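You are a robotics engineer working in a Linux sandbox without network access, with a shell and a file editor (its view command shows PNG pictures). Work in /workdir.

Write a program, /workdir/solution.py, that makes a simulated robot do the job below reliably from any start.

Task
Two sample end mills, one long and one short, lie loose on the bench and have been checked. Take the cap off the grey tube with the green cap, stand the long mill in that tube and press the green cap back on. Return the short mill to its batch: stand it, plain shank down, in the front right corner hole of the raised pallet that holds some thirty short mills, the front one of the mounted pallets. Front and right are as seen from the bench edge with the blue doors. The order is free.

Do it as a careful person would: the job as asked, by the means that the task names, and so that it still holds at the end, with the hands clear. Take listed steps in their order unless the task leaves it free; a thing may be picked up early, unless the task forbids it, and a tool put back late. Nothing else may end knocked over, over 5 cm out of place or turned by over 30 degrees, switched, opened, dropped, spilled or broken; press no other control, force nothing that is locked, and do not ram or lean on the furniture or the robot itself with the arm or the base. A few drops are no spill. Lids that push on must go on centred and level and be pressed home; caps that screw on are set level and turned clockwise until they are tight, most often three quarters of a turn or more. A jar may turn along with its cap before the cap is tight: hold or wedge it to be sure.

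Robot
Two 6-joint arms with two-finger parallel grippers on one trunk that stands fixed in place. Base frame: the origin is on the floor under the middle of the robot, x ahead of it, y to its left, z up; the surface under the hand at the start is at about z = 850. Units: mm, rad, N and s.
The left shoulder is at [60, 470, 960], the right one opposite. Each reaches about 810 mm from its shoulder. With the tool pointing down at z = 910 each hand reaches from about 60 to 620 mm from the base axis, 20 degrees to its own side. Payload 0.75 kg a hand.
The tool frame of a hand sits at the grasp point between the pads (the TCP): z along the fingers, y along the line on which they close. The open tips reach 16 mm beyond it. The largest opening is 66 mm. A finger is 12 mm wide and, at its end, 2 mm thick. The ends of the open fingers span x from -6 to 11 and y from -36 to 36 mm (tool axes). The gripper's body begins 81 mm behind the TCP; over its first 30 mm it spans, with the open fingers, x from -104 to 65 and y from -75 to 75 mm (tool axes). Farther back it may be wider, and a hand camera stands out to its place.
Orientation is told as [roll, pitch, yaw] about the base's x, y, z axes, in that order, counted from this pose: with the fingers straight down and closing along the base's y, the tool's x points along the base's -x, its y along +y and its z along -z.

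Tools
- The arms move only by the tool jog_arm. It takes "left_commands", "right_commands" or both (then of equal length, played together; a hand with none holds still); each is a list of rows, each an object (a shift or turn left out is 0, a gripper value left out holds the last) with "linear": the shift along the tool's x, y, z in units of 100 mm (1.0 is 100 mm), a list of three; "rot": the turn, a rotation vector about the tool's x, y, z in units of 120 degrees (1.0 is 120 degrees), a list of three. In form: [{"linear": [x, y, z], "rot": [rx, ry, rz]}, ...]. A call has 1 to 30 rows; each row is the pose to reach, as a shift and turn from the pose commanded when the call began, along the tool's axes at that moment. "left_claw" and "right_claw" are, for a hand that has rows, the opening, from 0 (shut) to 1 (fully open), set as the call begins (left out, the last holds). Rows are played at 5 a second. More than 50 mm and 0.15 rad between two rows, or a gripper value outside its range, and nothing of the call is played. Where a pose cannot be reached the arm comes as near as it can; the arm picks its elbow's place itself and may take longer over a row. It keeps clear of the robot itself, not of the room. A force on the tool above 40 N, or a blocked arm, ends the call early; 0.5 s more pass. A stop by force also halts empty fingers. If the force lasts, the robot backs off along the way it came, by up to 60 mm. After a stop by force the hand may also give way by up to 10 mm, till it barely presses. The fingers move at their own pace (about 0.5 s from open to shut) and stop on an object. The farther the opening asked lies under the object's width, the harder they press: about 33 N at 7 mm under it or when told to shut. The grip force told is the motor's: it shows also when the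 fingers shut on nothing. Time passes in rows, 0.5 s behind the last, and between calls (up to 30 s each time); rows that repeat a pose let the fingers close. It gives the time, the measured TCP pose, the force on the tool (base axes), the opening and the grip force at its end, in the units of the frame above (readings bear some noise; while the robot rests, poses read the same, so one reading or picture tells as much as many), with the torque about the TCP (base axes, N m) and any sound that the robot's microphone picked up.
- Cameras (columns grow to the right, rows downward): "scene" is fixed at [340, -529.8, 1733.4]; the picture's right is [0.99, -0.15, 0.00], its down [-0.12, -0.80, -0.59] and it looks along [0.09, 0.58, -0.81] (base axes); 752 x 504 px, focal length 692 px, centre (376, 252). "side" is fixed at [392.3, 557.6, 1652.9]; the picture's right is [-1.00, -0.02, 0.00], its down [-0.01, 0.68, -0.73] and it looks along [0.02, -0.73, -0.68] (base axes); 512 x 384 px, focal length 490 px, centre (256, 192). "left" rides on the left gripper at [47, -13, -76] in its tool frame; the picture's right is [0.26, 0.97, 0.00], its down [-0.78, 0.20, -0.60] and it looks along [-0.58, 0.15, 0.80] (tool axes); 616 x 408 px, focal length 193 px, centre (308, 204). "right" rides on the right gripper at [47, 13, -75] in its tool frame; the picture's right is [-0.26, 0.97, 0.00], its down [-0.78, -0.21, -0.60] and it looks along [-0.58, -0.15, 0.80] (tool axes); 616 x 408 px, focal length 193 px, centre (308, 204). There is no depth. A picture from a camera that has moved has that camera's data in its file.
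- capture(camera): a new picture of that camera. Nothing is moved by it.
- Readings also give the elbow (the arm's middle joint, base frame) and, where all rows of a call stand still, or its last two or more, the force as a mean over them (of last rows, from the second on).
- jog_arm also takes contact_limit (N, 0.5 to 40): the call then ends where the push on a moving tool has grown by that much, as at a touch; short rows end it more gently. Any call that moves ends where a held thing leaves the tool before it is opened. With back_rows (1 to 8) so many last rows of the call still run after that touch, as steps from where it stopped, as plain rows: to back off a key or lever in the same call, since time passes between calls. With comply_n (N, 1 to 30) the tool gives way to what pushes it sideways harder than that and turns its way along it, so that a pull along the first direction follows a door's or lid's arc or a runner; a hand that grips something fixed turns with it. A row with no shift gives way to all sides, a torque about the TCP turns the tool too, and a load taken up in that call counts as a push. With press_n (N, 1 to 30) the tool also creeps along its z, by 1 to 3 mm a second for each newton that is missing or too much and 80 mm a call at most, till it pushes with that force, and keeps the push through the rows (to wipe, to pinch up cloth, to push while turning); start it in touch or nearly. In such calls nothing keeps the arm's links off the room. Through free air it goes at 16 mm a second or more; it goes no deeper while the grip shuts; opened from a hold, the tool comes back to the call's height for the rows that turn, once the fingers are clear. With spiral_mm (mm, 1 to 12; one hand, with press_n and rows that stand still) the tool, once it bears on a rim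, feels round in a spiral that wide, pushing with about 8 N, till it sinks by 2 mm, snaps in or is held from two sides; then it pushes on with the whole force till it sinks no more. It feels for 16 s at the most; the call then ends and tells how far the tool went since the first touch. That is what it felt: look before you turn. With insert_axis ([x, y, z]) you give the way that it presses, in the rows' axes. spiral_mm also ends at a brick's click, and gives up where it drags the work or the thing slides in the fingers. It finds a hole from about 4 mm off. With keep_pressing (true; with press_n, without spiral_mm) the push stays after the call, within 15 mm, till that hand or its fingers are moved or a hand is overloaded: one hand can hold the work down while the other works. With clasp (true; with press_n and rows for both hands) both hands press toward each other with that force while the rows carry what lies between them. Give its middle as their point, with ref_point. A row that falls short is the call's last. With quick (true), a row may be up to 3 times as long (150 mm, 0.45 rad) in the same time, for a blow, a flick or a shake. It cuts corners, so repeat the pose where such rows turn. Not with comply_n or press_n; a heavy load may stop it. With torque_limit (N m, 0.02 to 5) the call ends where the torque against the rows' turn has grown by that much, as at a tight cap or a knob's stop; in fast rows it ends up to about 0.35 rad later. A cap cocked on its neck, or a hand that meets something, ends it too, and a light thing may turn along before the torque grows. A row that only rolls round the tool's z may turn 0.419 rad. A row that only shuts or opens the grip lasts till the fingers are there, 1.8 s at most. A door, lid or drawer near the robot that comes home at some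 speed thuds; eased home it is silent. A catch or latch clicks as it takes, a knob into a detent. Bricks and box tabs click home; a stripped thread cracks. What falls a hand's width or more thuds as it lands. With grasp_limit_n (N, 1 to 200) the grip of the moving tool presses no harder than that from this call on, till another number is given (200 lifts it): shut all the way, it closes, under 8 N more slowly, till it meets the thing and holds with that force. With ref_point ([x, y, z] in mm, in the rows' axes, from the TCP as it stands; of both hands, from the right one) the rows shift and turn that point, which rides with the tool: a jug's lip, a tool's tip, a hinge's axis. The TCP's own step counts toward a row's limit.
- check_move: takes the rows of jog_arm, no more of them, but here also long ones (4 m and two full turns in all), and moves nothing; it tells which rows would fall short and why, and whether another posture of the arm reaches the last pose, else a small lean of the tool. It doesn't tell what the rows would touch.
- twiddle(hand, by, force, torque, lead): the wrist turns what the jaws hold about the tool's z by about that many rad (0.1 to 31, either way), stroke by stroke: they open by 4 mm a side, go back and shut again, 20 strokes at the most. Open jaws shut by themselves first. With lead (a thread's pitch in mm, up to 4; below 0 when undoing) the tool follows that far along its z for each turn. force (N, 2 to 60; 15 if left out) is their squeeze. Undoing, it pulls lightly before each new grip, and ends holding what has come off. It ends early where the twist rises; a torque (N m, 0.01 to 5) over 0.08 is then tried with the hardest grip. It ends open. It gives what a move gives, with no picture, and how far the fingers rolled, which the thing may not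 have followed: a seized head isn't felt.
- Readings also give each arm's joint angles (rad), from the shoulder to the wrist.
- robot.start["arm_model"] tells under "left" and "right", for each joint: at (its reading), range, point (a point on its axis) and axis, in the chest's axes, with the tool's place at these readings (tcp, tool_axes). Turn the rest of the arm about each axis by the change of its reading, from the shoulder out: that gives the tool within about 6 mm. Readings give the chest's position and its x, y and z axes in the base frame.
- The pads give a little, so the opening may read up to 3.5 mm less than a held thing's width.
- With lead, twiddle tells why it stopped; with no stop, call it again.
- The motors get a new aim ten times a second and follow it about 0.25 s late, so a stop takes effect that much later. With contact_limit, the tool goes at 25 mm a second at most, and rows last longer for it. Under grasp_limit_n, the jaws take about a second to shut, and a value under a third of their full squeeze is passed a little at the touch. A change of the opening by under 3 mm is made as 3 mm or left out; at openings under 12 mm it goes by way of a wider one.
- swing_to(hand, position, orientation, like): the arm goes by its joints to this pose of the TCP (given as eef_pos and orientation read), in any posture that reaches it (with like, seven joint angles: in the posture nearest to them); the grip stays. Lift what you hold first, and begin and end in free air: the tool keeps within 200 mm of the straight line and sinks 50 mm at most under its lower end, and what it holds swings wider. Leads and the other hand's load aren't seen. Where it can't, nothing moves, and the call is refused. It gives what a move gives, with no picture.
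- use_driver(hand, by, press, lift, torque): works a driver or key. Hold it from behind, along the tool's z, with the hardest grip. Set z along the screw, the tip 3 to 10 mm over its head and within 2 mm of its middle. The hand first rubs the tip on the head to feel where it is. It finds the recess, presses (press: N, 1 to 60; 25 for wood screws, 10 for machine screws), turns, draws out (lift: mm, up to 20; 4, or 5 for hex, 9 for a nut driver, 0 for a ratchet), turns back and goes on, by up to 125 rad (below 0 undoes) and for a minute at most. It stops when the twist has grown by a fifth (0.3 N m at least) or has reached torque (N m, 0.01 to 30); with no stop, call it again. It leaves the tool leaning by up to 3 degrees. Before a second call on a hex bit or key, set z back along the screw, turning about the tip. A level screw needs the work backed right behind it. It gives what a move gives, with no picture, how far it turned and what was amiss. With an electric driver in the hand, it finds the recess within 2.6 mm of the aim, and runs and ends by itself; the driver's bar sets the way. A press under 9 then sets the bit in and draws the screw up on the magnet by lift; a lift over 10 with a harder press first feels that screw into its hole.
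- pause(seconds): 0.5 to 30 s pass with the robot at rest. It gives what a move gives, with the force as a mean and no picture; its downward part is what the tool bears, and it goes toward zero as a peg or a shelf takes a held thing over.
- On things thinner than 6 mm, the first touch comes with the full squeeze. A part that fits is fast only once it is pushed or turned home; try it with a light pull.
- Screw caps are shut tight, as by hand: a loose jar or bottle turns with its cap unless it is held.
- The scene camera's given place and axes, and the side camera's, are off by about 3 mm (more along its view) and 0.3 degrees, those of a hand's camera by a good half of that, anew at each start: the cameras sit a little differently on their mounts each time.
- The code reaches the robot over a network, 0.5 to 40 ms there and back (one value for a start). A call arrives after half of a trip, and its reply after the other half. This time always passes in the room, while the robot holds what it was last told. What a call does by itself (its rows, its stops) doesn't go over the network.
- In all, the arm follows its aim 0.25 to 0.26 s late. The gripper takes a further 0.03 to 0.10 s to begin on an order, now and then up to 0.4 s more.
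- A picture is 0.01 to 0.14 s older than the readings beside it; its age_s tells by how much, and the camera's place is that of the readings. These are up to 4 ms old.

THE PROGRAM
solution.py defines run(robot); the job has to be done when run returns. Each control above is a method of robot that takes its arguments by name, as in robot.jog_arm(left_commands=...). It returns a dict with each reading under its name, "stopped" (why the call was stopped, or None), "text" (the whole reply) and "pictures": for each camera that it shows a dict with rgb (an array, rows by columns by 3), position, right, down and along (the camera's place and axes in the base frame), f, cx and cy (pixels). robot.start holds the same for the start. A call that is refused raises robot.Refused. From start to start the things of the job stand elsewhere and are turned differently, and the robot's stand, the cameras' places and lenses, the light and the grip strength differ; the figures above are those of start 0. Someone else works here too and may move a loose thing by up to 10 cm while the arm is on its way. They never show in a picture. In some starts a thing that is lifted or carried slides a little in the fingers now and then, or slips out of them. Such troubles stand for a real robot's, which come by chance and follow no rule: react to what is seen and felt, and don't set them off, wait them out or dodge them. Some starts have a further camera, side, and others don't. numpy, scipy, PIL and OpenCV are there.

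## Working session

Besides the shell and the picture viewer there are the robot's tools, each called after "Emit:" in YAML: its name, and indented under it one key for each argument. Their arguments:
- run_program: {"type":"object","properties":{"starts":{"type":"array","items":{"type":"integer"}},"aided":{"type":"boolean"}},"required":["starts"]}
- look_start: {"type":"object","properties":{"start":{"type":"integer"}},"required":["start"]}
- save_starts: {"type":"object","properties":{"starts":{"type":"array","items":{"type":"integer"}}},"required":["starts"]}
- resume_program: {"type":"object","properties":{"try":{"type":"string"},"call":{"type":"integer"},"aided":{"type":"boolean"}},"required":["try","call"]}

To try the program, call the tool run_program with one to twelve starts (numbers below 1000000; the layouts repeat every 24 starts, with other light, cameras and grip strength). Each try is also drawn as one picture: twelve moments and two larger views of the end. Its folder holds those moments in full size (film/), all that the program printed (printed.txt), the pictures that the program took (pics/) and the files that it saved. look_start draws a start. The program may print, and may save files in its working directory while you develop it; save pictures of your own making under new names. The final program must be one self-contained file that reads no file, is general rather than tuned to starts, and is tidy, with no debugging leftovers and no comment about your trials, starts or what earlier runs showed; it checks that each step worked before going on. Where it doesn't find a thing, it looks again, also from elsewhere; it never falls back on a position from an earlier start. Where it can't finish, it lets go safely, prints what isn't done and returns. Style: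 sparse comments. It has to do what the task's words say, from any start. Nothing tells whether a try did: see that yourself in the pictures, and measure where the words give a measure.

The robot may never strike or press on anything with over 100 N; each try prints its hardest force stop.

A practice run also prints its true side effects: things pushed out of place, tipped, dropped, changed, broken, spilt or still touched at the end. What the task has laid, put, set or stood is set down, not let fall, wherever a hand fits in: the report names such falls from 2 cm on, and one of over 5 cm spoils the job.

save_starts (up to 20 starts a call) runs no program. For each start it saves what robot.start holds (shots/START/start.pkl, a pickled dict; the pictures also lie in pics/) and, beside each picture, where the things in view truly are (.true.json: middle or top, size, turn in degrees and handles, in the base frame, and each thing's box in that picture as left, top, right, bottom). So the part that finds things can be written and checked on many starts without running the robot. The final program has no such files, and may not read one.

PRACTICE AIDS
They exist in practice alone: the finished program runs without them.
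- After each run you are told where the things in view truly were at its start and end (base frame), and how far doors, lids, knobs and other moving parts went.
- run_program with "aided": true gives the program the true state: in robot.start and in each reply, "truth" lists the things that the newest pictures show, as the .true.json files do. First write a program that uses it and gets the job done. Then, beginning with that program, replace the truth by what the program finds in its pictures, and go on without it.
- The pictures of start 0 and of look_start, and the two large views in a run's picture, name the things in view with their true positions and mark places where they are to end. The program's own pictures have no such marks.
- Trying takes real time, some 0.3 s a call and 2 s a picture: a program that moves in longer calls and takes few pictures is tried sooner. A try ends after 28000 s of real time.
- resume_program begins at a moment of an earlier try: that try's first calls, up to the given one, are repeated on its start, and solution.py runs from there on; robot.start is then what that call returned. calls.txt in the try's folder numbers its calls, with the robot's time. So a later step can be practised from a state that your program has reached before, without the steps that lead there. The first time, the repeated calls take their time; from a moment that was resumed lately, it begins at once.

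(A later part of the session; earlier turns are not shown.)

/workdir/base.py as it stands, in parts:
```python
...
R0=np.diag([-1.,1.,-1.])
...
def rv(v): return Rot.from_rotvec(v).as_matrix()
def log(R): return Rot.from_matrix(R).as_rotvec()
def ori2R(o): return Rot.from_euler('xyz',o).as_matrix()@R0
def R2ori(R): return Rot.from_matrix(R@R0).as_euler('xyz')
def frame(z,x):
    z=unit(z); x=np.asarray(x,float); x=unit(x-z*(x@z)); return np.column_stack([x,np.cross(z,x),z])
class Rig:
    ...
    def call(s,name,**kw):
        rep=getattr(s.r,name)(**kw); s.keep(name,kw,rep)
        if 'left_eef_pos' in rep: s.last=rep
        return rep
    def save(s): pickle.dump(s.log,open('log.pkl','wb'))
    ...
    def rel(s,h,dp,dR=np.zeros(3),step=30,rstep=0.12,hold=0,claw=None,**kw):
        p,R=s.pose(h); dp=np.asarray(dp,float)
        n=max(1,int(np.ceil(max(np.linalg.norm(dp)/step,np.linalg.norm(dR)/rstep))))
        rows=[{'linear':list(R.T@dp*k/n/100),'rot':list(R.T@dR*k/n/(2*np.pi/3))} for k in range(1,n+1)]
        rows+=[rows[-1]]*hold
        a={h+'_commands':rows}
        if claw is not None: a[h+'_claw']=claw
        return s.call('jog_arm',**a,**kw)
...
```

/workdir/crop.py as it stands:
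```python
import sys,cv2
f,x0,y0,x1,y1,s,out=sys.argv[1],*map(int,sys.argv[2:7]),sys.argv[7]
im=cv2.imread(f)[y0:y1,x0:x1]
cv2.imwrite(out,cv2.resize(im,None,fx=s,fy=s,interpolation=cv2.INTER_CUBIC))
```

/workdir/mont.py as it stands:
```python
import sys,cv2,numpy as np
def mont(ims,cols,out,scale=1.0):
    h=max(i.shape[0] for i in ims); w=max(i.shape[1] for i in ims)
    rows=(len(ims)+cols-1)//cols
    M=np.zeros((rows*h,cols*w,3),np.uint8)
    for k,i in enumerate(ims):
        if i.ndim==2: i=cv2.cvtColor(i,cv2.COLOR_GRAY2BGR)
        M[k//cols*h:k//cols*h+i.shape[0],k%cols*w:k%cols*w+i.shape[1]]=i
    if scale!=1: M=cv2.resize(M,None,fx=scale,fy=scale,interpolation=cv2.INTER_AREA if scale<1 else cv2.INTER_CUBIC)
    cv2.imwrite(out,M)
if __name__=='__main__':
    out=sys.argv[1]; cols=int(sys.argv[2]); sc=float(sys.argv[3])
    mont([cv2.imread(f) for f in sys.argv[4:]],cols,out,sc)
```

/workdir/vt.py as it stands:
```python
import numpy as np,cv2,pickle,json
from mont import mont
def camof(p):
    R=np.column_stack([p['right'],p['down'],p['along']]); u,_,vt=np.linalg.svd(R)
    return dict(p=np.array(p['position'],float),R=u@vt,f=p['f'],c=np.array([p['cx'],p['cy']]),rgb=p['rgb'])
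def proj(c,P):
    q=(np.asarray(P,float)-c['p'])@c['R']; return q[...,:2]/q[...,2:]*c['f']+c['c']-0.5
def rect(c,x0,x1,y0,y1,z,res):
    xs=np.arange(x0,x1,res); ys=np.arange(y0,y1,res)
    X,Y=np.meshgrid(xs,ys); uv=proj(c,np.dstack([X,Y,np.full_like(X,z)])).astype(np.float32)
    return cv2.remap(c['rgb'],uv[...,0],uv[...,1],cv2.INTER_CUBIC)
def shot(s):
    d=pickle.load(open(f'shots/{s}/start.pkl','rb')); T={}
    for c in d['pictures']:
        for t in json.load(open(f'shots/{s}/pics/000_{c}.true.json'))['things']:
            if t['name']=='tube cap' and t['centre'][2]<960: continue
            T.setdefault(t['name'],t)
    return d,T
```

```bash
cd /workdir; cat >> base.py <<'E'
SH={'left':np.array([60.,470,960]),'right':np.array([60.,-470,960])}
MIR={'left':np.array([-1,1,1,-1,1,-1.]),'right':np.ones(6)}
UP=np.array([59.5,0,300.]); FORE=300.; HAND=199.8
LO=np.array([-3.05,-1.81,0.04,-3.05,-1.83,-3.05]); HI=np.array([3.05,1.22,3.10,3.05,2.19,3.05])
def Ry(a): c,s=np.cos(a),np.sin(a); return np.array([[c,0,s],[0,1,0],[-s,0,c]])
def Rz(a): c,s=np.cos(a),np.sin(a); return np.array([[c,-s,0],[s,c,0],[0,0,1]])
def chain(h,q):
    A=Rz(q[0]); B=A@Ry(q[1]); C=B@Ry(q[2]); D=C@Rz(q[3]); E=D@Ry(q[4]); R=E@Rz(q[5])
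    el=SH[h]+B@UP; w=el+C[:,2]*FORE; p=w+R[:,2]*HAND
    return p,R,[SH[h],SH[h],el,w,w,w],[A[:,2],A[:,1],A[:,1],C[:,2],D[:,1],E[:,2]]
def fk(h,q): return chain(h,q)[:2]
def jac(h,q):
    p,R,P,A=chain(h,q); return np.array([np.r_[np.cross(a,p-o),a] for o,a in zip(P,A)]).T
def wrap(a): return (a+np.pi)%(2*np.pi)-np.pi
def ik(h,p,R,near=None):
    w=np.asarray(p,float)-R[:,2]*HAND-SH[h]; q0=np.arctan2(w[1],w[0]); r=np.hypot(w[0],w[1]); d=np.linalg.norm(w)
    u=np.linalg.norm(UP); off=np.arctan2(UP[0],UP[2]); c=(d*d-u*u-FORE**2)/(2*u*FORE)
    if abs(c)>1: return None
    b=np.arccos(c); q1=np.arctan2(r,w[2])-np.arctan2(FORE*np.sin(b),u+FORE*c)-off; q2=b+off
    W=(Rz(q0)@Ry(q1+q2)).T@R; out=[]
    for s in (1,-1):
        q=np.array([q0,q1,q2,np.arctan2(s*W[1,2],s*W[0,2]),s*np.arccos(np.clip(W[2,2],-1,1)),np.arctan2(s*W[2,1],-s*W[2,0])])
        if (q>=LO).all() and (q<=HI).all(): out.append(q)
    if not out: return None
    ref=np.array([0,0,1,0,1,0.]) if near is None else near
    return min(out,key=lambda q:np.abs(q-ref)[3:].sum())
def qread(rep,h):
    q=np.array(rep[h+'_joint angles'])[[0,1,3,4,5,6]]*MIR[h]
    p,R=np.array(rep[h+'_eef_pos']),ori2R(rep[h+'_orientation'])
    pp,RR=fk(h,q); J=jac(h,q); W=np.r_[[1/0.1]*3,[1/0.0006]*3]
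    A=np.vstack([J*W[:,None],np.eye(6)/0.0006]); b=np.r_[np.r_[p-pp,log(R@RR.T)]*W,np.zeros(6)]
    return q+np.linalg.lstsq(A,b,rcond=None)[0]
def tau(rep,h):
    J=jac(h,qread(rep,h)); return J.T@np.r_[np.array(rep[h+'_ft_force'])/1000,rep[h+'_moment']]
class JRig(Rig):
    def __init__(s,robot):
        super().__init__(robot); s.qc={}
    def swing(s,h,p,R):
        q=ik(h,p,R); m=q*MIR[h]
        s.call('swing_to',hand=h,position=list(map(float,p)),orientation=list(R2ori(R)),like=[m[0],m[1],0,*m[2:]]); s.qc[h]=q
    def play(s,h,qs,claw=None,**kw):
        p,R=fk(h,s.qc[h]); rows=[]
        for q in qs:
            p1,R1=fk(h,q); rows.append({'linear':list(R.T@(p1-p)/100),'rot':list(log(R.T@R1)/(2*np.pi/3))})
        a={h+'_commands':rows}
        if claw is not None: a[h+'_claw']=claw
        r=s.call('jog_arm',**a,**kw); s.qc[h]=np.array(qs[-1]); s.log[-1][1]['qc']=s.qc[h].copy(); return r
E
cat > e2.py <<'E'
def run(robot):
    g=JRig(robot); h='right'
    np.set_printoptions(precision=1,suppress=True,linewidth=200)
    def sh(t): print(t,'cmd-q',(g.qc[h]-qread(g.last,h))*1000,'tau',np.round(tau(g.last,h),2)*10, g.last['clock'])
    for p,z,x in [([360,-170,1050],[0,0,-1],[-1,0,0]),([600,-250,1150],[.8,.3,-.5],[0,0,-1])]:
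        g.swing(h,p,frame(z,x)); print(g.last['text'][-300:]); sh('swing')
        q0=g.qc[h].copy()
        for a in [10,20,30,40,50,40,30,20,10,0,-10,-20,-30,-40,-50,-40,-30,-20,-10,0,10,20,30,0]:
            g.play(h,[q0+a/1000*np.array([1,1,-1,1,1,1])]*2); sh(a)
        g.call('pause',seconds=3); sh('pause')
        g.call('pause',seconds=10); sh('pause')
    g.save()
E
cat base.py e2.py > solution.py
```

```text
(no output)
```

Emit:
run_program:
  starts: [1]
  aided: true

```text
start 1: the program ran to its end; ended at 75 s after 54 calls; force stops 0; side effects: none; picture: runs/004_start1/film.png
truly, at the start (base frame, mm): long tool tube middle [420.0, 27.0, 917.0], turned 101.0 degrees; long sample mill middle [291.0, 200.0, 855.0], turned -90.0 degrees; tube top [420.0, 27.0, 854.0], turned 101.0 degrees; short sample mill middle [310.0, -70.0, 855.0], turned -90.0 degrees; front pallet front right hole top [581.0, -57.0, 977.0], turned -90.0 degrees; tube cap middle [420.0, 27.0, 980.0], turned 101.0 degrees; short end mill middle [581.0, 43.0, 1021.0], turned 136.0 degrees; short end mill middle [581.0, 23.0, 1021.0], turned -108.0 degrees; short end mill middle [601.0, 43.0, 1021.0], turned 82.0 degrees; short end mill middle [581.0, 3.0, 1021.0], turned 157.0 degrees; short end mill middle [601.0, 23.0, 1021.0], turned 79.0 degrees; short end mill middle [621.0, 43.0, 1021.0], turned 147.0 degrees; short end mill middle [601.0, 4.0, 1021.0], turned -174.0 degrees; short end mill middle [621.0, 23.0, 1021.0], turned 44.0 degrees; short end mill middle [621.0, 3.0, 1021.0], turned -128.0 degrees; short end mill middle [641.0, 43.0, 1021.0], turned 86.0 degrees
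truly, at the end (base frame, mm): long tool tube middle [420.0, 27.0, 917.0], turned 101.0 degrees; long sample mill middle [291.0, 200.0, 855.0], turned -90.0 degrees; tube top [420.0, 27.0, 854.0], turned 101.0 degrees; short sample mill middle [310.0, -70.0, 855.0], turned -90.0 degrees; front pallet front right hole top [581.0, -57.0, 977.0], turned -90.0 degrees; short end mill middle [701.0, -56.0, 1021.0], turned -86.0 degrees; short end mill middle [721.0, -57.0, 1021.0], turned 120.0 degrees; short end mill middle [701.0, -37.0, 1021.0], turned -81.0 degrees; short end mill middle [641.0, -17.0, 1021.0], turned 159.0 degrees; short end mill middle [661.0, -17.0, 1021.0], turned 13.0 degrees; short end mill middle [721.0, -36.0, 1021.0], turned 111.0 degrees; tool pallet middle [600.0, -290.0, 870.0], turned -90.0 degrees; tube cap middle [420.0, 27.0, 980.0], turned 101.0 degrees; short end mill middle [681.0, -17.0, 1021.0], turned -40.0 degrees; short end mill middle [701.0, -16.0, 1021.0], turned -120.0 degrees; short end mill middle [601.0, 4.0, 1021.0], turned -174.0 degrees
0, 1.0, 0.0], [0.0, 0.0, 1.0]]
swing cmd-q [ -2.  -41.   -0.5  -1.1  -9.3  -2.9] tau [  8.8   8.6 -35.9   0.9 -22.9  -0.2] 39.2
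10 cmd-q [ -0.1 -31.  -10.3  -3.5  -6.4   2.9] tau [ 4.8 34.7 36.1  0.6 13.3 -0.5] 40.1
20 cmd-q [  1.6 -20.7 -15.3   6.   -1.6  -1.9] tau [-4.2 25.4 39.6 -1.4 19.2 -1.1] 41.0
30 cmd-q [  1.2 -10.5 -19.6   2.5   6.5   3.5] tau [-5.7 21.1 49.5 -0.4 25.1  0.1] 41.9
40 cmd-q [  0.1  -6.1 -13.1  10.3  -1.9  -8.1] tau [-4.2 11.  52.1 -1.2 29.4 -0.6] 42.8
50 cmd-q [  0.5  -3.4 -19.2   7.9   5.8  -0. ] tau [-1.  11.8 51.8 -1.4 29.1 -1.3] 43.8
40 cmd-q [  1.2 -14.4  -6.  -14.5  -8.   10.9] tau [ 7.2 -5.3  6.4  0.9  6.6 -0.3] 44.7
30 cmd-q [ -3.7 -24.1  -2.1   1.   -2.5  -7.2] tau [  8.6 -11.4 -40.2   2.  -21.4   0.7] 45.6
20 cmd-q [ -0.4 -33.7  -1.  -11.1  -5.3   9. ] tau [  7.8  -7.3 -46.5   0.7 -26.3  -0.1] 46.5
10 cmd-q [ -2.3 -41.4   0.6  -3.8  -7.1  -2.6] tau [  7.2   3.5 -46.3   1.4 -28.2   0.8] 47.4
0 cmd-q [ -1.7 -40.6  -0.3 -10.6  -5.9   7.8] tau [  5.8   4.4 -46.6  -0.  -28.2  -0.4] 48.3
-10 cmd-q [ -4.8 -39.8  -1.8   4.   -2.8  -8.4] tau [  6.4   1.6 -48.8   1.5 -28.9   1.1] 49.2
-20 cmd-q [ -2.6 -42.3   1.1   9.5  -6.6  -8.5] tau [ -2.1   2.9 -47.9  -0.8 -28.2   0.3] 50.1
-30 cmd-q [ -0.6 -42.5   3.3  -8.9  -8.7   6.8] tau [ 11.7   5.7 -45.4   1.2 -27.4   0. ] 51.0
-40 cmd-q [ -4.5 -40.   -0.8   3.7  -4.1  -6.6] tau [  4.1   1.5 -47.7   0.8 -27.4   1. ] 52.0
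-50 cmd-q [ -0.2 -38.   -3.7   5.4  -2.7  -5.2] tau [ -5.6  -0.4 -50.2  -1.5 -27.9   0.5] 52.9
-40 cmd-q [  3.  -27.3 -14.9  -0.3   6.8   4.9] tau [-9.5 28.6 12.9 -1.   1.1  0.2] 53.8
-30 cmd-q [  0.5 -16.8 -15.8  11.6  -1.1 -10.1] tau [-4.6 24.6 44.5  0.3 20.5  0.1] 54.7
-20 cmd-q [  2.1  -7.2 -13.9  -0.3  -3.4  -0. ] tau [-2.7 18.  53.4 -0.5 27.6 -0.9] 55.6
-10 cmd-q [  3.   -5.3 -14.4  -0.9  -3.9  10.2] tau [-4.9 17.5 55.  -1.4 29.  -1.2] 56.5
0 cmd-q [  0.9  -3.6 -18.    8.8   0.9  -4.1] tau [-8.3 12.7 48.5 -0.2 26.1  0.4] 57.4
10 cmd-q [  2.6  -1.9 -19.5   0.2   3.8   4. ] tau [-4.1 10.5 50.5 -1.1 28.5 -1. ] 58.4
20 cmd-q [  2.   -5.5 -11.5  -3.8  -7.5   3.5] tau [-1.6 20.6 56.9 -0.5 29.8 -0.6] 59.3
30 cmd-q [  3.9  -5.  -10.2  -3.   -6.1   6.3] tau [-2.9 13.3 52.6 -0.8 28.8 -0.4] 60.2
0 cmd-q [ -1.6 -34.6  -5.9 -12.3  -2.6   6. ] tau [  3.    3.9 -43.4   1.3 -26.1   1.1] 61.1
pause cmd-q [ -1.1 -33.1  -8.1 -12.3  -1.9   6.1] tau [  5.3  10.4 -31.6   1.7 -20.4   0.9] 64.6
pause cmd-q [  0.2 -29.  -11.  -11.9  -1.2   6.3] tau [  3.   12.5 -12.6   1.2  -9.9   0.7] 75.1
```

```bash
cd /workdir; cut -c1-150 runs/004_start1/printed.txt | head -36
```

```text
 [14.1, 14.6, 5.3]
right_moment: [-0.14, 0.2, -0.07]
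right_grip_width: 66.0
right_finger_force: 0.0
right_joint angles: [0.789, 0.262, 0.0, 1.309, 0.0, 1.609, 0.789]
right_elbow: [154.9, -374.0, 1234.0]
chest position: [0.0, 0.1, 960.0]
chest axes: [[1.0, 0.0, 0.0], [0.0, 1.0, 0.0], [0.0, 0.0, 1.0]]
swing cmd-q [ -3.3 -38.4   3.6   0.2  -3.3  -4.3] tau [  0.5  -5.1 -53.6   1.  -37.7   0.7] 1.4
10 cmd-q [  3.8 -26.9  -9.    0.5   2.    4.2] tau [-4.5 17.  11.2 -3.4 -3.2 -0.6] 2.3
20 cmd-q [  0.7 -17.2 -14.6  -0.    4.3   2.5] tau [ 2.5 12.9 25.1  0.3 11.6  0.1] 3.2
30 cmd-q [  2.7  -6.7 -13.7   2.5   3.5   3.7] tau [ 0.2 17.5 49.6 -1.4 26.9 -0.4] 4.1
40 cmd-q [  1.6  -3.7 -13.1   5.2   0.4   3. ] tau [-1.9 13.2 51.8 -3.6 31.2 -0.6] 5.0
50 cmd-q [  2.   -0.3 -19.7   2.8  10.    3.9] tau [-5.2 10.9 44.3 -4.6 28.  -0.2] 5.9
40 cmd-q [ -2.  -10.3  -9.2  -4.7  -1.2  -0.6] tau [ 5.   9.4 29.9  2.5 18.   0.5] 6.8
30 cmd-q [ -4.4 -20.3  -1.4  -0.4   1.6  -2.4] tau [  1.6 -18.4 -41.1   2.7 -20.    0.5] 7.8
20 cmd-q [ -2.4 -31.    4.3  -2.6  -6.7  -0.6] tau [  4.  -12.3 -44.4   3.3 -26.2   0.2] 8.7
10 cmd-q [ -2.7 -39.1   2.6  -4.   -5.8  -0.5] tau [  2.2  -6.3 -54.2   2.5 -37.3   0.4] 9.6
0 cmd-q [ -5.3 -38.7   1.7   2.2  -2.   -4.2] tau [  1.6  -6.4 -53.2   2.  -36.    0.8] 10.5
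-10 cmd-q [ -4.  -41.4   4.4   1.2  -6.2  -3.1] tau [  0.7  -5.5 -55.4   0.1 -37.9   0.3] 11.4
-20 cmd-q [ -4.1 -40.6   4.5  -1.8  -7.4  -5.2] tau [  5.8  -4.7 -50.7   2.9 -35.    0.3] 12.3
-30 cmd-q [ -4.  -36.8   0.6  -0.2  -2.7  -5.8] tau [  5.7  -6.9 -54.2   2.8 -36.1   0.3] 13.2
-40 cmd-q [ -1.2 -38.7   4.3  -3.1  -7.1  -4. ] tau [  3.4  -7.1 -55.4   1.5 -37.1   0.4] 14.2
-50 cmd-q [ -1.2 -38.4   5.   -2.6  -5.9  -4.8] tau [  4.8  -6.  -55.7   1.7 -37.6  -0. ] 15.1
-40 cmd-q [  0.2 -27.9  -5.2   7.3   3.5  -3.6] tau [ -6.9   5.5 -15.7  -4.2 -17.6  -0.6] 16.0
-30 cmd-q [  2.6 -17.7 -14.8   2.    6.6  -0.6] tau [-0.  21.6 31.2 -0.1 10.3 -0.3] 16.9
-20 cmd-q [  1.5  -7.9 -12.2   3.3   1.6   0.5] tau [-5.9 21.3 51.7 -3.4 25.9 -0.5] 17.8
-10 cmd-q [  5.2  -2.  -15.9   0.3   3.9   5.4] tau [-1.3 16.2 53.6 -1.4 30.4 -0.7] 18.7
0 cmd-q [  0.8  -4.  -12.7   5.    2.    1.2] tau [-2.9 14.3 51.6 -2.1 30.9  0. ] 19.6
10 cmd-q [  3.7  -3.9 -12.7   1.1   0.5   4. ] tau [-3.2 18.9 54.5 -2.8 29.9 -0.5] 20.6
20 cmd-q [  1.5  -4.9 -12.3   4.6  -0.4   2.8] tau [-4.7 20.4 54.9 -3.7 29.7 -0.4] 21.5
30 cmd-q [  3.5   1.6 -19.4   2.4   7.9   5.1] tau [-2.5  9.2 45.8 -2.6 28.7 -0.3] 22.4
0 cmd-q [ -2.6 -28.3   0.1  -2.8  -8.6  -2. ] tau [  0.8  -7.3 -42.6   1.1 -27.    0.4] 23.3
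pause cmd-q [ -2.  -27.7  -9.    0.2   1.7  -1.7] tau [  3.6  -0.9 -38.2   2.7 -27.4   0.5] 26.8
pause cmd-q [ -1.7 -23.5 -12.2   0.7   1.8  -1.5] tau [-0.   7.3 -8.1  0.7 -9.9  0.3] 37.3
15.7, 8.1, 4.0]
```

```bash
cd /workdir
python3 -c "
from vt import *
for s in (2,13,21,5):
    d,T=shot(s)
    print(s,T['front pallet front right hole']['top'],[(n,t) for n,t in T.items() if n in('axis carriage','air valve','pulse key','short tool tube')])
"; python3 crop.py shots/9/pics/000_scene.png 500 0 752 250 3 v/a1.png; python3 crop.py shots/3/pics/000_scene.png 500 80 752 330 3 v/a2.png;python3 crop.py shots/1/pics/000_scene.png 0 0 252 250 3 v/a3.png;python3 crop.py shots/6/pics/000_scene.png 450 0 702 250 3 v/a4.png; python3 mont.py v/a.png 2 1 v/a1.png v/a2.png v/a3.png v/a4.png
```

```text
2 [631.0, -157.0, 977.0] [('short tool tube', {'name': 'short tool tube', 'centre': [350.0, 520.0, 897.0], 'size': [28.0, 28.0, 94.0], 'yaw': -90.0, 'tilt': 0, 'foot_top_z': [850.0, 944.0], 'box': [191, 216, 210, 247]}), ('axis carriage', {'name': 'axis carriage', 'centre': [554.0, 660.0, 1313.0], 'moves': 'slides', 'axis': [0.0, -1.0, 0.0], 'now': 0.0, 'shut_open': [0.0, 490.0], 'box': [164, 0, 207, 23]})]
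13 [681.0, -107.0, 977.0] [('short tool tube', {'name': 'short tool tube', 'centre': [400.0, 650.0, 897.0], 'size': [28.0, 28.0, 94.0], 'yaw': -90.0, 'tilt': 0, 'foot_top_z': [850.0, 944.0]}), ('air valve', {'name': 'air valve', 'centre': [409.0, 925.0, 1000.0], 'handles': [[401.0, 925.0, 1000.0]], 'moves': 'turns', 'axis': [1.0, 0.0, 0.0], 'pivot': [420.0, 925.0, 1000.0], 'now': 90.0, 'shut_open': [0.0, 90.0], 'box': [37, 452, 66, 478]}), ('axis carriage', {'name': 'axis carriage', 'centre': [604.0, 710.0, 1313.0], 'moves': 'slides', 'axis': [0.0, -1.0, 0.0], 'now': 0.0, 'shut_open': [0.0, 490.0], 'box': [14, 186, 117, 259]})]
21 [631.0, -157.0, 977.0] [('short tool tube', {'name': 'short tool tube', 'centre': [350.0, 520.0, 897.0], 'size': [28.0, 28.0, 94.0], 'yaw': -90.0, 'tilt': 0, 'foot_top_z': [850.0, 944.0]}), ('axis carriage', {'name': 'axis carriage', 'centre': [554.0, 660.0, 1313.0], 'moves': 'slides', 'axis': [0.0, -1.0, 0.0], 'now': 0.0, 'shut_open': [0.0, 490.0], 'box': [0, 309, 39, 400]})]
5 [631.0, -57.0, 977.0] [('pulse key', {'name': 'pulse key', 'centre': [596.0, -625.0, 909.0], 'handles': [[596.0, -625.0, 912.0]], 'moves': 'slides', 'axis': [0.0, 0.0, -1.0], 'now': -0.0, 'shut_open': [0.0, 4.0], 'box': [471, 153, 479, 160]})]
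```

View /workdir/v/a.png

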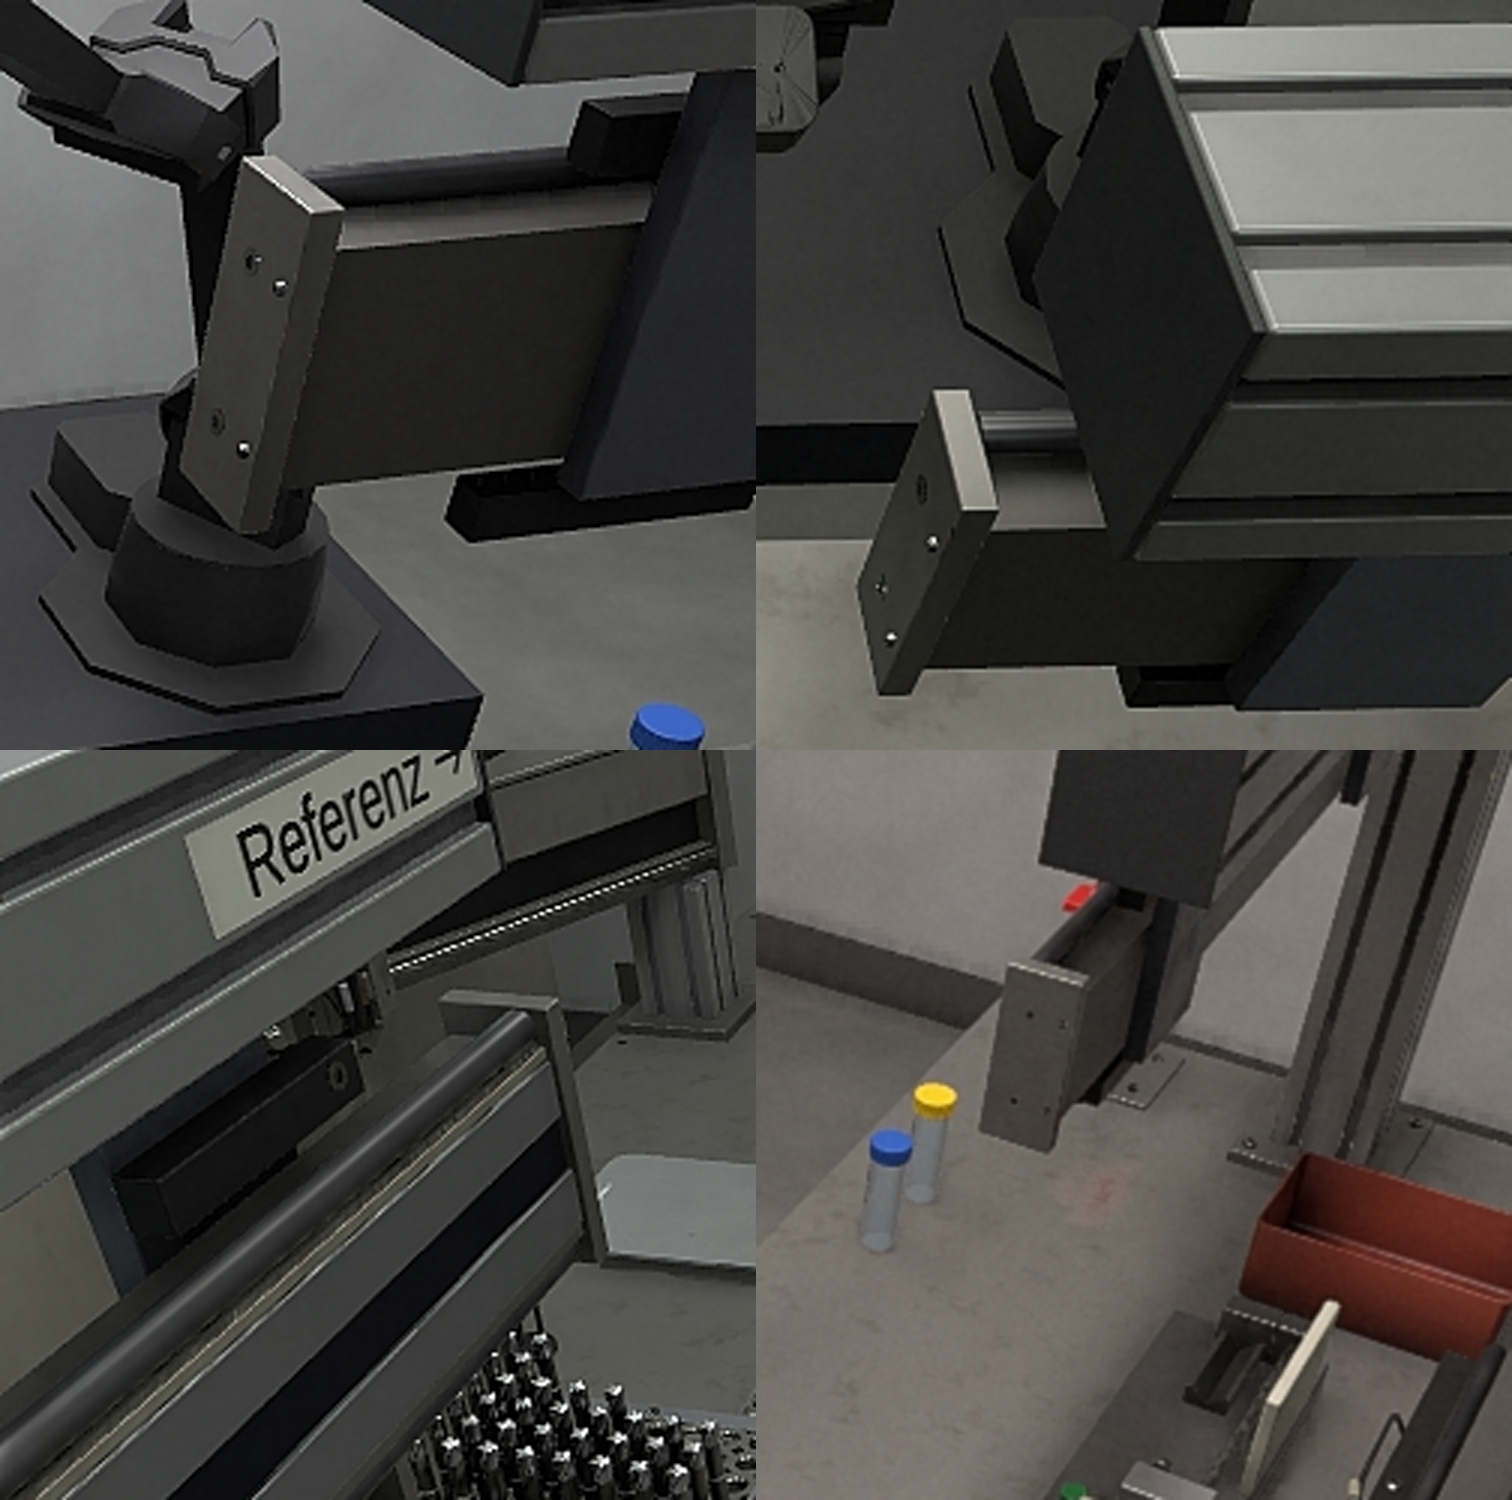

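```bash
cd /workdir; cat >> vt.py <<'E'
def ray(c,uv):
    d=c['R']@np.r_[(np.array(uv,float)+0.5-c['c'])/c['f'],1]; return d/np.linalg.norm(d)
def onplane(c,uv,z):
    d=ray(c,uv); return c['p']+d*(z-c['p'][2])/d[2]
def tri(obs):
    A=0;b=0
    for o,d in obs: M=np.eye(3)-np.outer(d,d); A=A+M; b=b+M@o
    return np.linalg.solve(A,b)
E
python3 -c "
from vt import *
def o(s,uv):
    d,T=shot(s); c=camof(d['pictures']['scene']); h=np.array(T['front pallet front right hole']['top']); h[2]=0
    return c['p']-h,ray(c,uv)
a=np.array([(245,156),(315,212),(180,460),(242,533)])/3+[500,0]
b=np.array([(178,391),(206,511),(102,593),(124,694),(276,283),(364,555)])/3+[500,80]
c=np.array([(253,214),(324,232),(224,382),(293,400),(285,112),(456,156)])/3+[450,0]
for i in range(4): print(tri([o(9,a[i]),o(3,b[i]),o(6,c[i])]))
for i in (4,5): print(tri([o(3,b[i]),o(6,c[i])]))
d,T=shot(3); c=camof(d['pictures']['scene']); print('bench edge',onplane(c,(200,267),850),onplane(c,(500,260),850))
d,T=shot(0); c=camof(d['pictures']['scene']); print('edge0',onplane(c,(290,440),850),onplane(c,(268,170),850),'meas dev',[onplane(c,uv,870).round() for uv in [(457,180),(425,50),(540,170)]],'pallet base',onplane(c,(548,387),850),onplane(c,(505,252),850), 'loose',onplane(c,(522,450),890),onplane(c,(652,431),890))
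def o(s,uv,cn='scene'):
    d,T=shot(s); c=camof(d['pictures'][cn]); return c['p'],ray(c,uv)
print('platform corner',tri([o(3,(46,231)),o(8,(60,290))]),tri([o(3,(46,231)),o(4,(87,201))]))
"; cat > t4.py <<'E'
from vt import *
out=[]
for s,cn in ((2,'scene'),(13,'scene'),(0,'scene'),(21,'scene')):
    d,T=shot(s); h=T['front pallet front right hole']['top']; c=camof(d['pictures'][cn])
    im=rect(c,h[0]-431,h[0]+269,h[1]-443,h[1]+857,850,1.5)[...,::-1].copy()
    for k in range(-400,300,100): cv2.line(im,(int((k+431)/1.5),0),(int((k+431)/1.5),900),(0,255,255) if k else (0,0,255),1)
    for k in range(-400,900,100): cv2.line(im,(0,int((k+443)/1.5)),(900,int((k+443)/1.5)),(0,255,255) if k else (0,0,255),1)
    out.append(im[::-1])
mont(out,4,'v/a.png')
E
python3 t4.py
```

```text
[ -61.97376453  238.6738575  1357.80348414]
[ -25.91986856  239.37070532 1357.33936899]
[ -60.4676799   237.42236688 1266.42210387]
[ -24.98494261  239.27048484 1265.4270601 ]
[ -58.78857108  251.17883718 1403.2493632 ]
[  21.05199977  251.09273005 1404.84463698]
bench edge [ 279.14653086 -302.22613217  850.        ] [277.49428065 211.82941448 850.        ]
edge0 [ 279.28908663 -182.93904322  850.        ] [280.05587259 302.17545133 850.        ] meas dev [array([591., 213., 870.]), array([604., 554., 870.]), array([734., 214., 870.])] pallet base [ 637.20596196 -161.4101947   850.        ] [638.27695556  71.01222509 850.        ] loose [ 566.63832712 -255.19942953  890.        ] [ 736.10778785 -256.24957136  890.        ]
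platform corner [ 198.1461455  -579.02555481  852.4993164 ] [ 253.07428366 -535.01193514  929.67828344]
```

View /workdir/v/a.png

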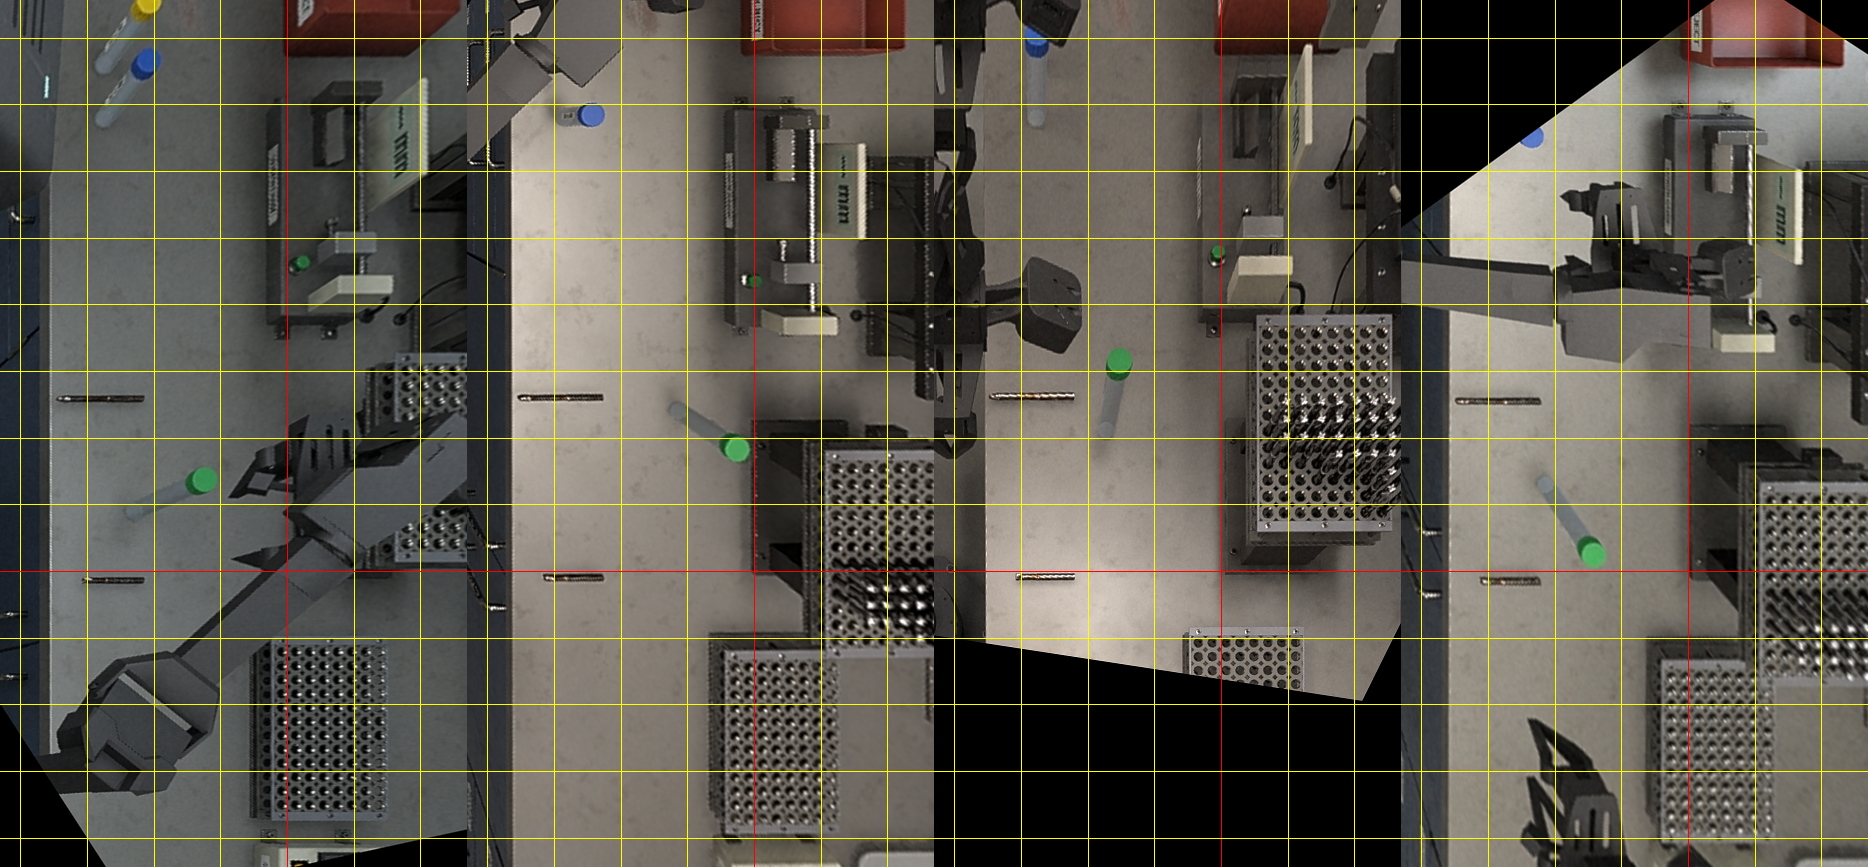

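```bash
cd /workdir
cat >> base.py <<'E'
def grid(xs,ys,zs): return np.array([[x,y,z] for x in xs for y in ys for z in zs],float)
BODY=np.vstack([grid([-6,11],[-36,0,36],[16]),grid([-20,25],[-70,0,70],[-40]),grid([-30,30],[-75,-37,0,37,75],[-81,-111]),grid([-104,-70,65],[-28,28],[-81,-125]),grid([-35,35],[-35,35],[-150,-200])])
class Arm:
    def __init__(s,g,h):
        s.g=g; s.h=h; s.mid=np.array([0,-21.5,-6,0,-1.5,0])/1000; s.band=np.array([2.5,18,9,2.5,3.5,3])/1000
        s.cmd=None
    @property
    def q(s): return qread(s.g.last,s.h)
    def sync(s):
        c=s.q+s.mid; p,R=fk(s.h,c); m=c*MIR[s.h]
        s.g.call('swing_to',hand=s.h,position=list(map(float,p)),orientation=list(R2ori(R)),like=[m[0],m[1],0,*m[2:]]); s.cmd=c
    def send(s,cmds,claw=None,**kw):
        dense=[]; prev=s.cmd
        for c in cmds:
            (p0,A),(p1,B)=fk(s.h,prev),fk(s.h,c)
            n=int(np.ceil(max(np.linalg.norm(p1-p0)/45,np.linalg.norm(log(A.T@B))/0.135,1e-6)))
            dense+=[prev+(c-prev)*k/n for k in range(1,n+1)]; prev=c
        for i in range(0,len(dense),30):
            p,R=fk(s.h,s.cmd); rows=[]
            for q in dense[i:i+30]:
                p1,R1=fk(s.h,q); rows.append({'linear':list(R.T@(p1-p)/100),'rot':list(log(R.T@R1)/(2*np.pi/3))})
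            a={s.h+'_commands':rows}
            if claw is not None: a[s.h+'_claw']=claw
            r=s.g.call('jog_arm',**a,**kw); s.cmd=q; s.g.log[-1][1]['qc']=q.copy()
            if r['stopped']: print('STOP',r['stopped']); s.sync(); return False
        return True
    def follow(s,path,learn=True,relax=True,**kw):
        at=s.q; cmds=[]; start=at.copy(); sign=np.zeros(6)
        for q in path:
            go=np.abs(q-at)>0.0008; sign=np.where(go,np.sign(q-at),sign); at=np.where(go,q,at)
            cmds.append(at+s.mid+s.band*sign)
        if relax: cmds+=[cmds[-1],at+s.mid]
        ok=s.send(cmds,**kw)
        if ok and learn: s.mid+=np.clip(0.4*(at-s.q)*np.abs(sign),-0.004,0.004)
        return ok
    def joint(s,q1,**kw):
        q0=s.q; n=int(np.ceil(np.abs(q1-q0).max()/0.08+1e-6))
        return s.follow([q0+(q1-q0)*k/n for k in range(1,n+1)],**kw)
    def line(s,p1,R1,step=25,**kw):
        q=s.q; p0,R0_=fk(s.h,q); w=log(R1@R0_.T); p1=np.asarray(p1,float)
        n=int(np.ceil(max(np.linalg.norm(p1-p0)/step,np.linalg.norm(w)/0.1,1e-6))); path=[]
        for k in range(1,n+1):
            q=ik(s.h,p0+(p1-p0)*k/n,rv(w*k/n)@R0_,q); assert q is not None,('unreachable',p1); path.append(q)
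        return s.follow(path,**kw)
    def exact(s,p1,R1,tol=1.0,tries=4,**kw):
        for k in range(tries):
            s.line(p1,R1,**kw); p,R=fk(s.h,s.q); e=np.linalg.norm(p-p1)
            if e<tol and np.linalg.norm(log(R@R1.T))<0.01: break
        return e,k
E
cat > e3.py <<'E'
def run(robot):
    g=Rig(robot); rng=np.random.default_rng(int(abs(robot.start['left_eef_pos'][0])*10))
    np.set_printoptions(precision=1,suppress=True,linewidth=200)
    H=[t for t in robot.start['truth'] if 'hole' in t['name']]
    H=np.array(H[0]['top']) if H else None
    print(H)
    arms={h:Arm(g,h) for h in ('left','right')}
    park={'left':ik('left',[280,400,1170],R0),'right':ik('right',[280,-400,1170],R0)}
    for h,a in arms.items(): a.sync(); a.joint(park[h])
    def free(h,q):
        p,R=fk(h,q); P=p+BODY@R.T
        if P[:,2].min()<1010: return False
        if ((P[:,0]>H[0]-40)&(P[:,2]<1090)).any(): return False
        if ((P[:,0]>H[0]-90)&(P[:,1]>H[1]+210)&(P[:,2]>1235)).any(): return False
        return P[:,0].max()<H[0]+40 and P[:,2].max()<1400 and P[:,0].min()>60 and (P[:,1].min()>-200 if h=='left' else P[:,1].max()<200)
    for h,a in arms.items():
        n=0;tries=0
        while n<16 and tries<200000:
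            tries+=1
            q=a.q+rng.normal(0,1,6)*[.25,.3,.4,.5,.5,1.2]
            if (q<LO+.05).any() or (q>HI-.05).any() or q[2]<.35 or q[4]<.2 or abs(q[3])>1.4: continue
            if not free(h,q): continue
            p,R=fk(h,q); c=p+R@[47,0,-76]
            T=np.array([[H[0]+i,H[1]+j,1011] for i in (0,60) for j in ((0,40) if h=='right' else (140,220))])
            t=(T-p)@R; d=T.mean(0)-c; dist=np.linalg.norm(d)
            u=(t[:,0]-47)/(t[:,2]+76)
            if (t[:,2]<0).any() or u.max()>0.15 or u.min()<-0.36 or np.abs(t[:,1]/(t[:,2]+76)).max()>0.8 or dist>290 or -d[2]/dist<0.52: continue
            if not all(free(h,a.q+(q-a.q)*k/10) for k in range(1,10)): continue
            a.joint(q); e=a.exact(p,R); print(h,np.round(q,2),e,a.mid*1000); g.call('capture',camera=h); n+=1
        path=None
        for k in range(1000):
            via=park[h]+rng.normal(0,0.1*(k>0),6)
            if all(free(h,a.q+(via-a.q)*k/10) for k in range(1,10)): break
        a.joint(via)
    g.save()
E
cat base.py e3.py > solution.py
```

```text
(no output)
```

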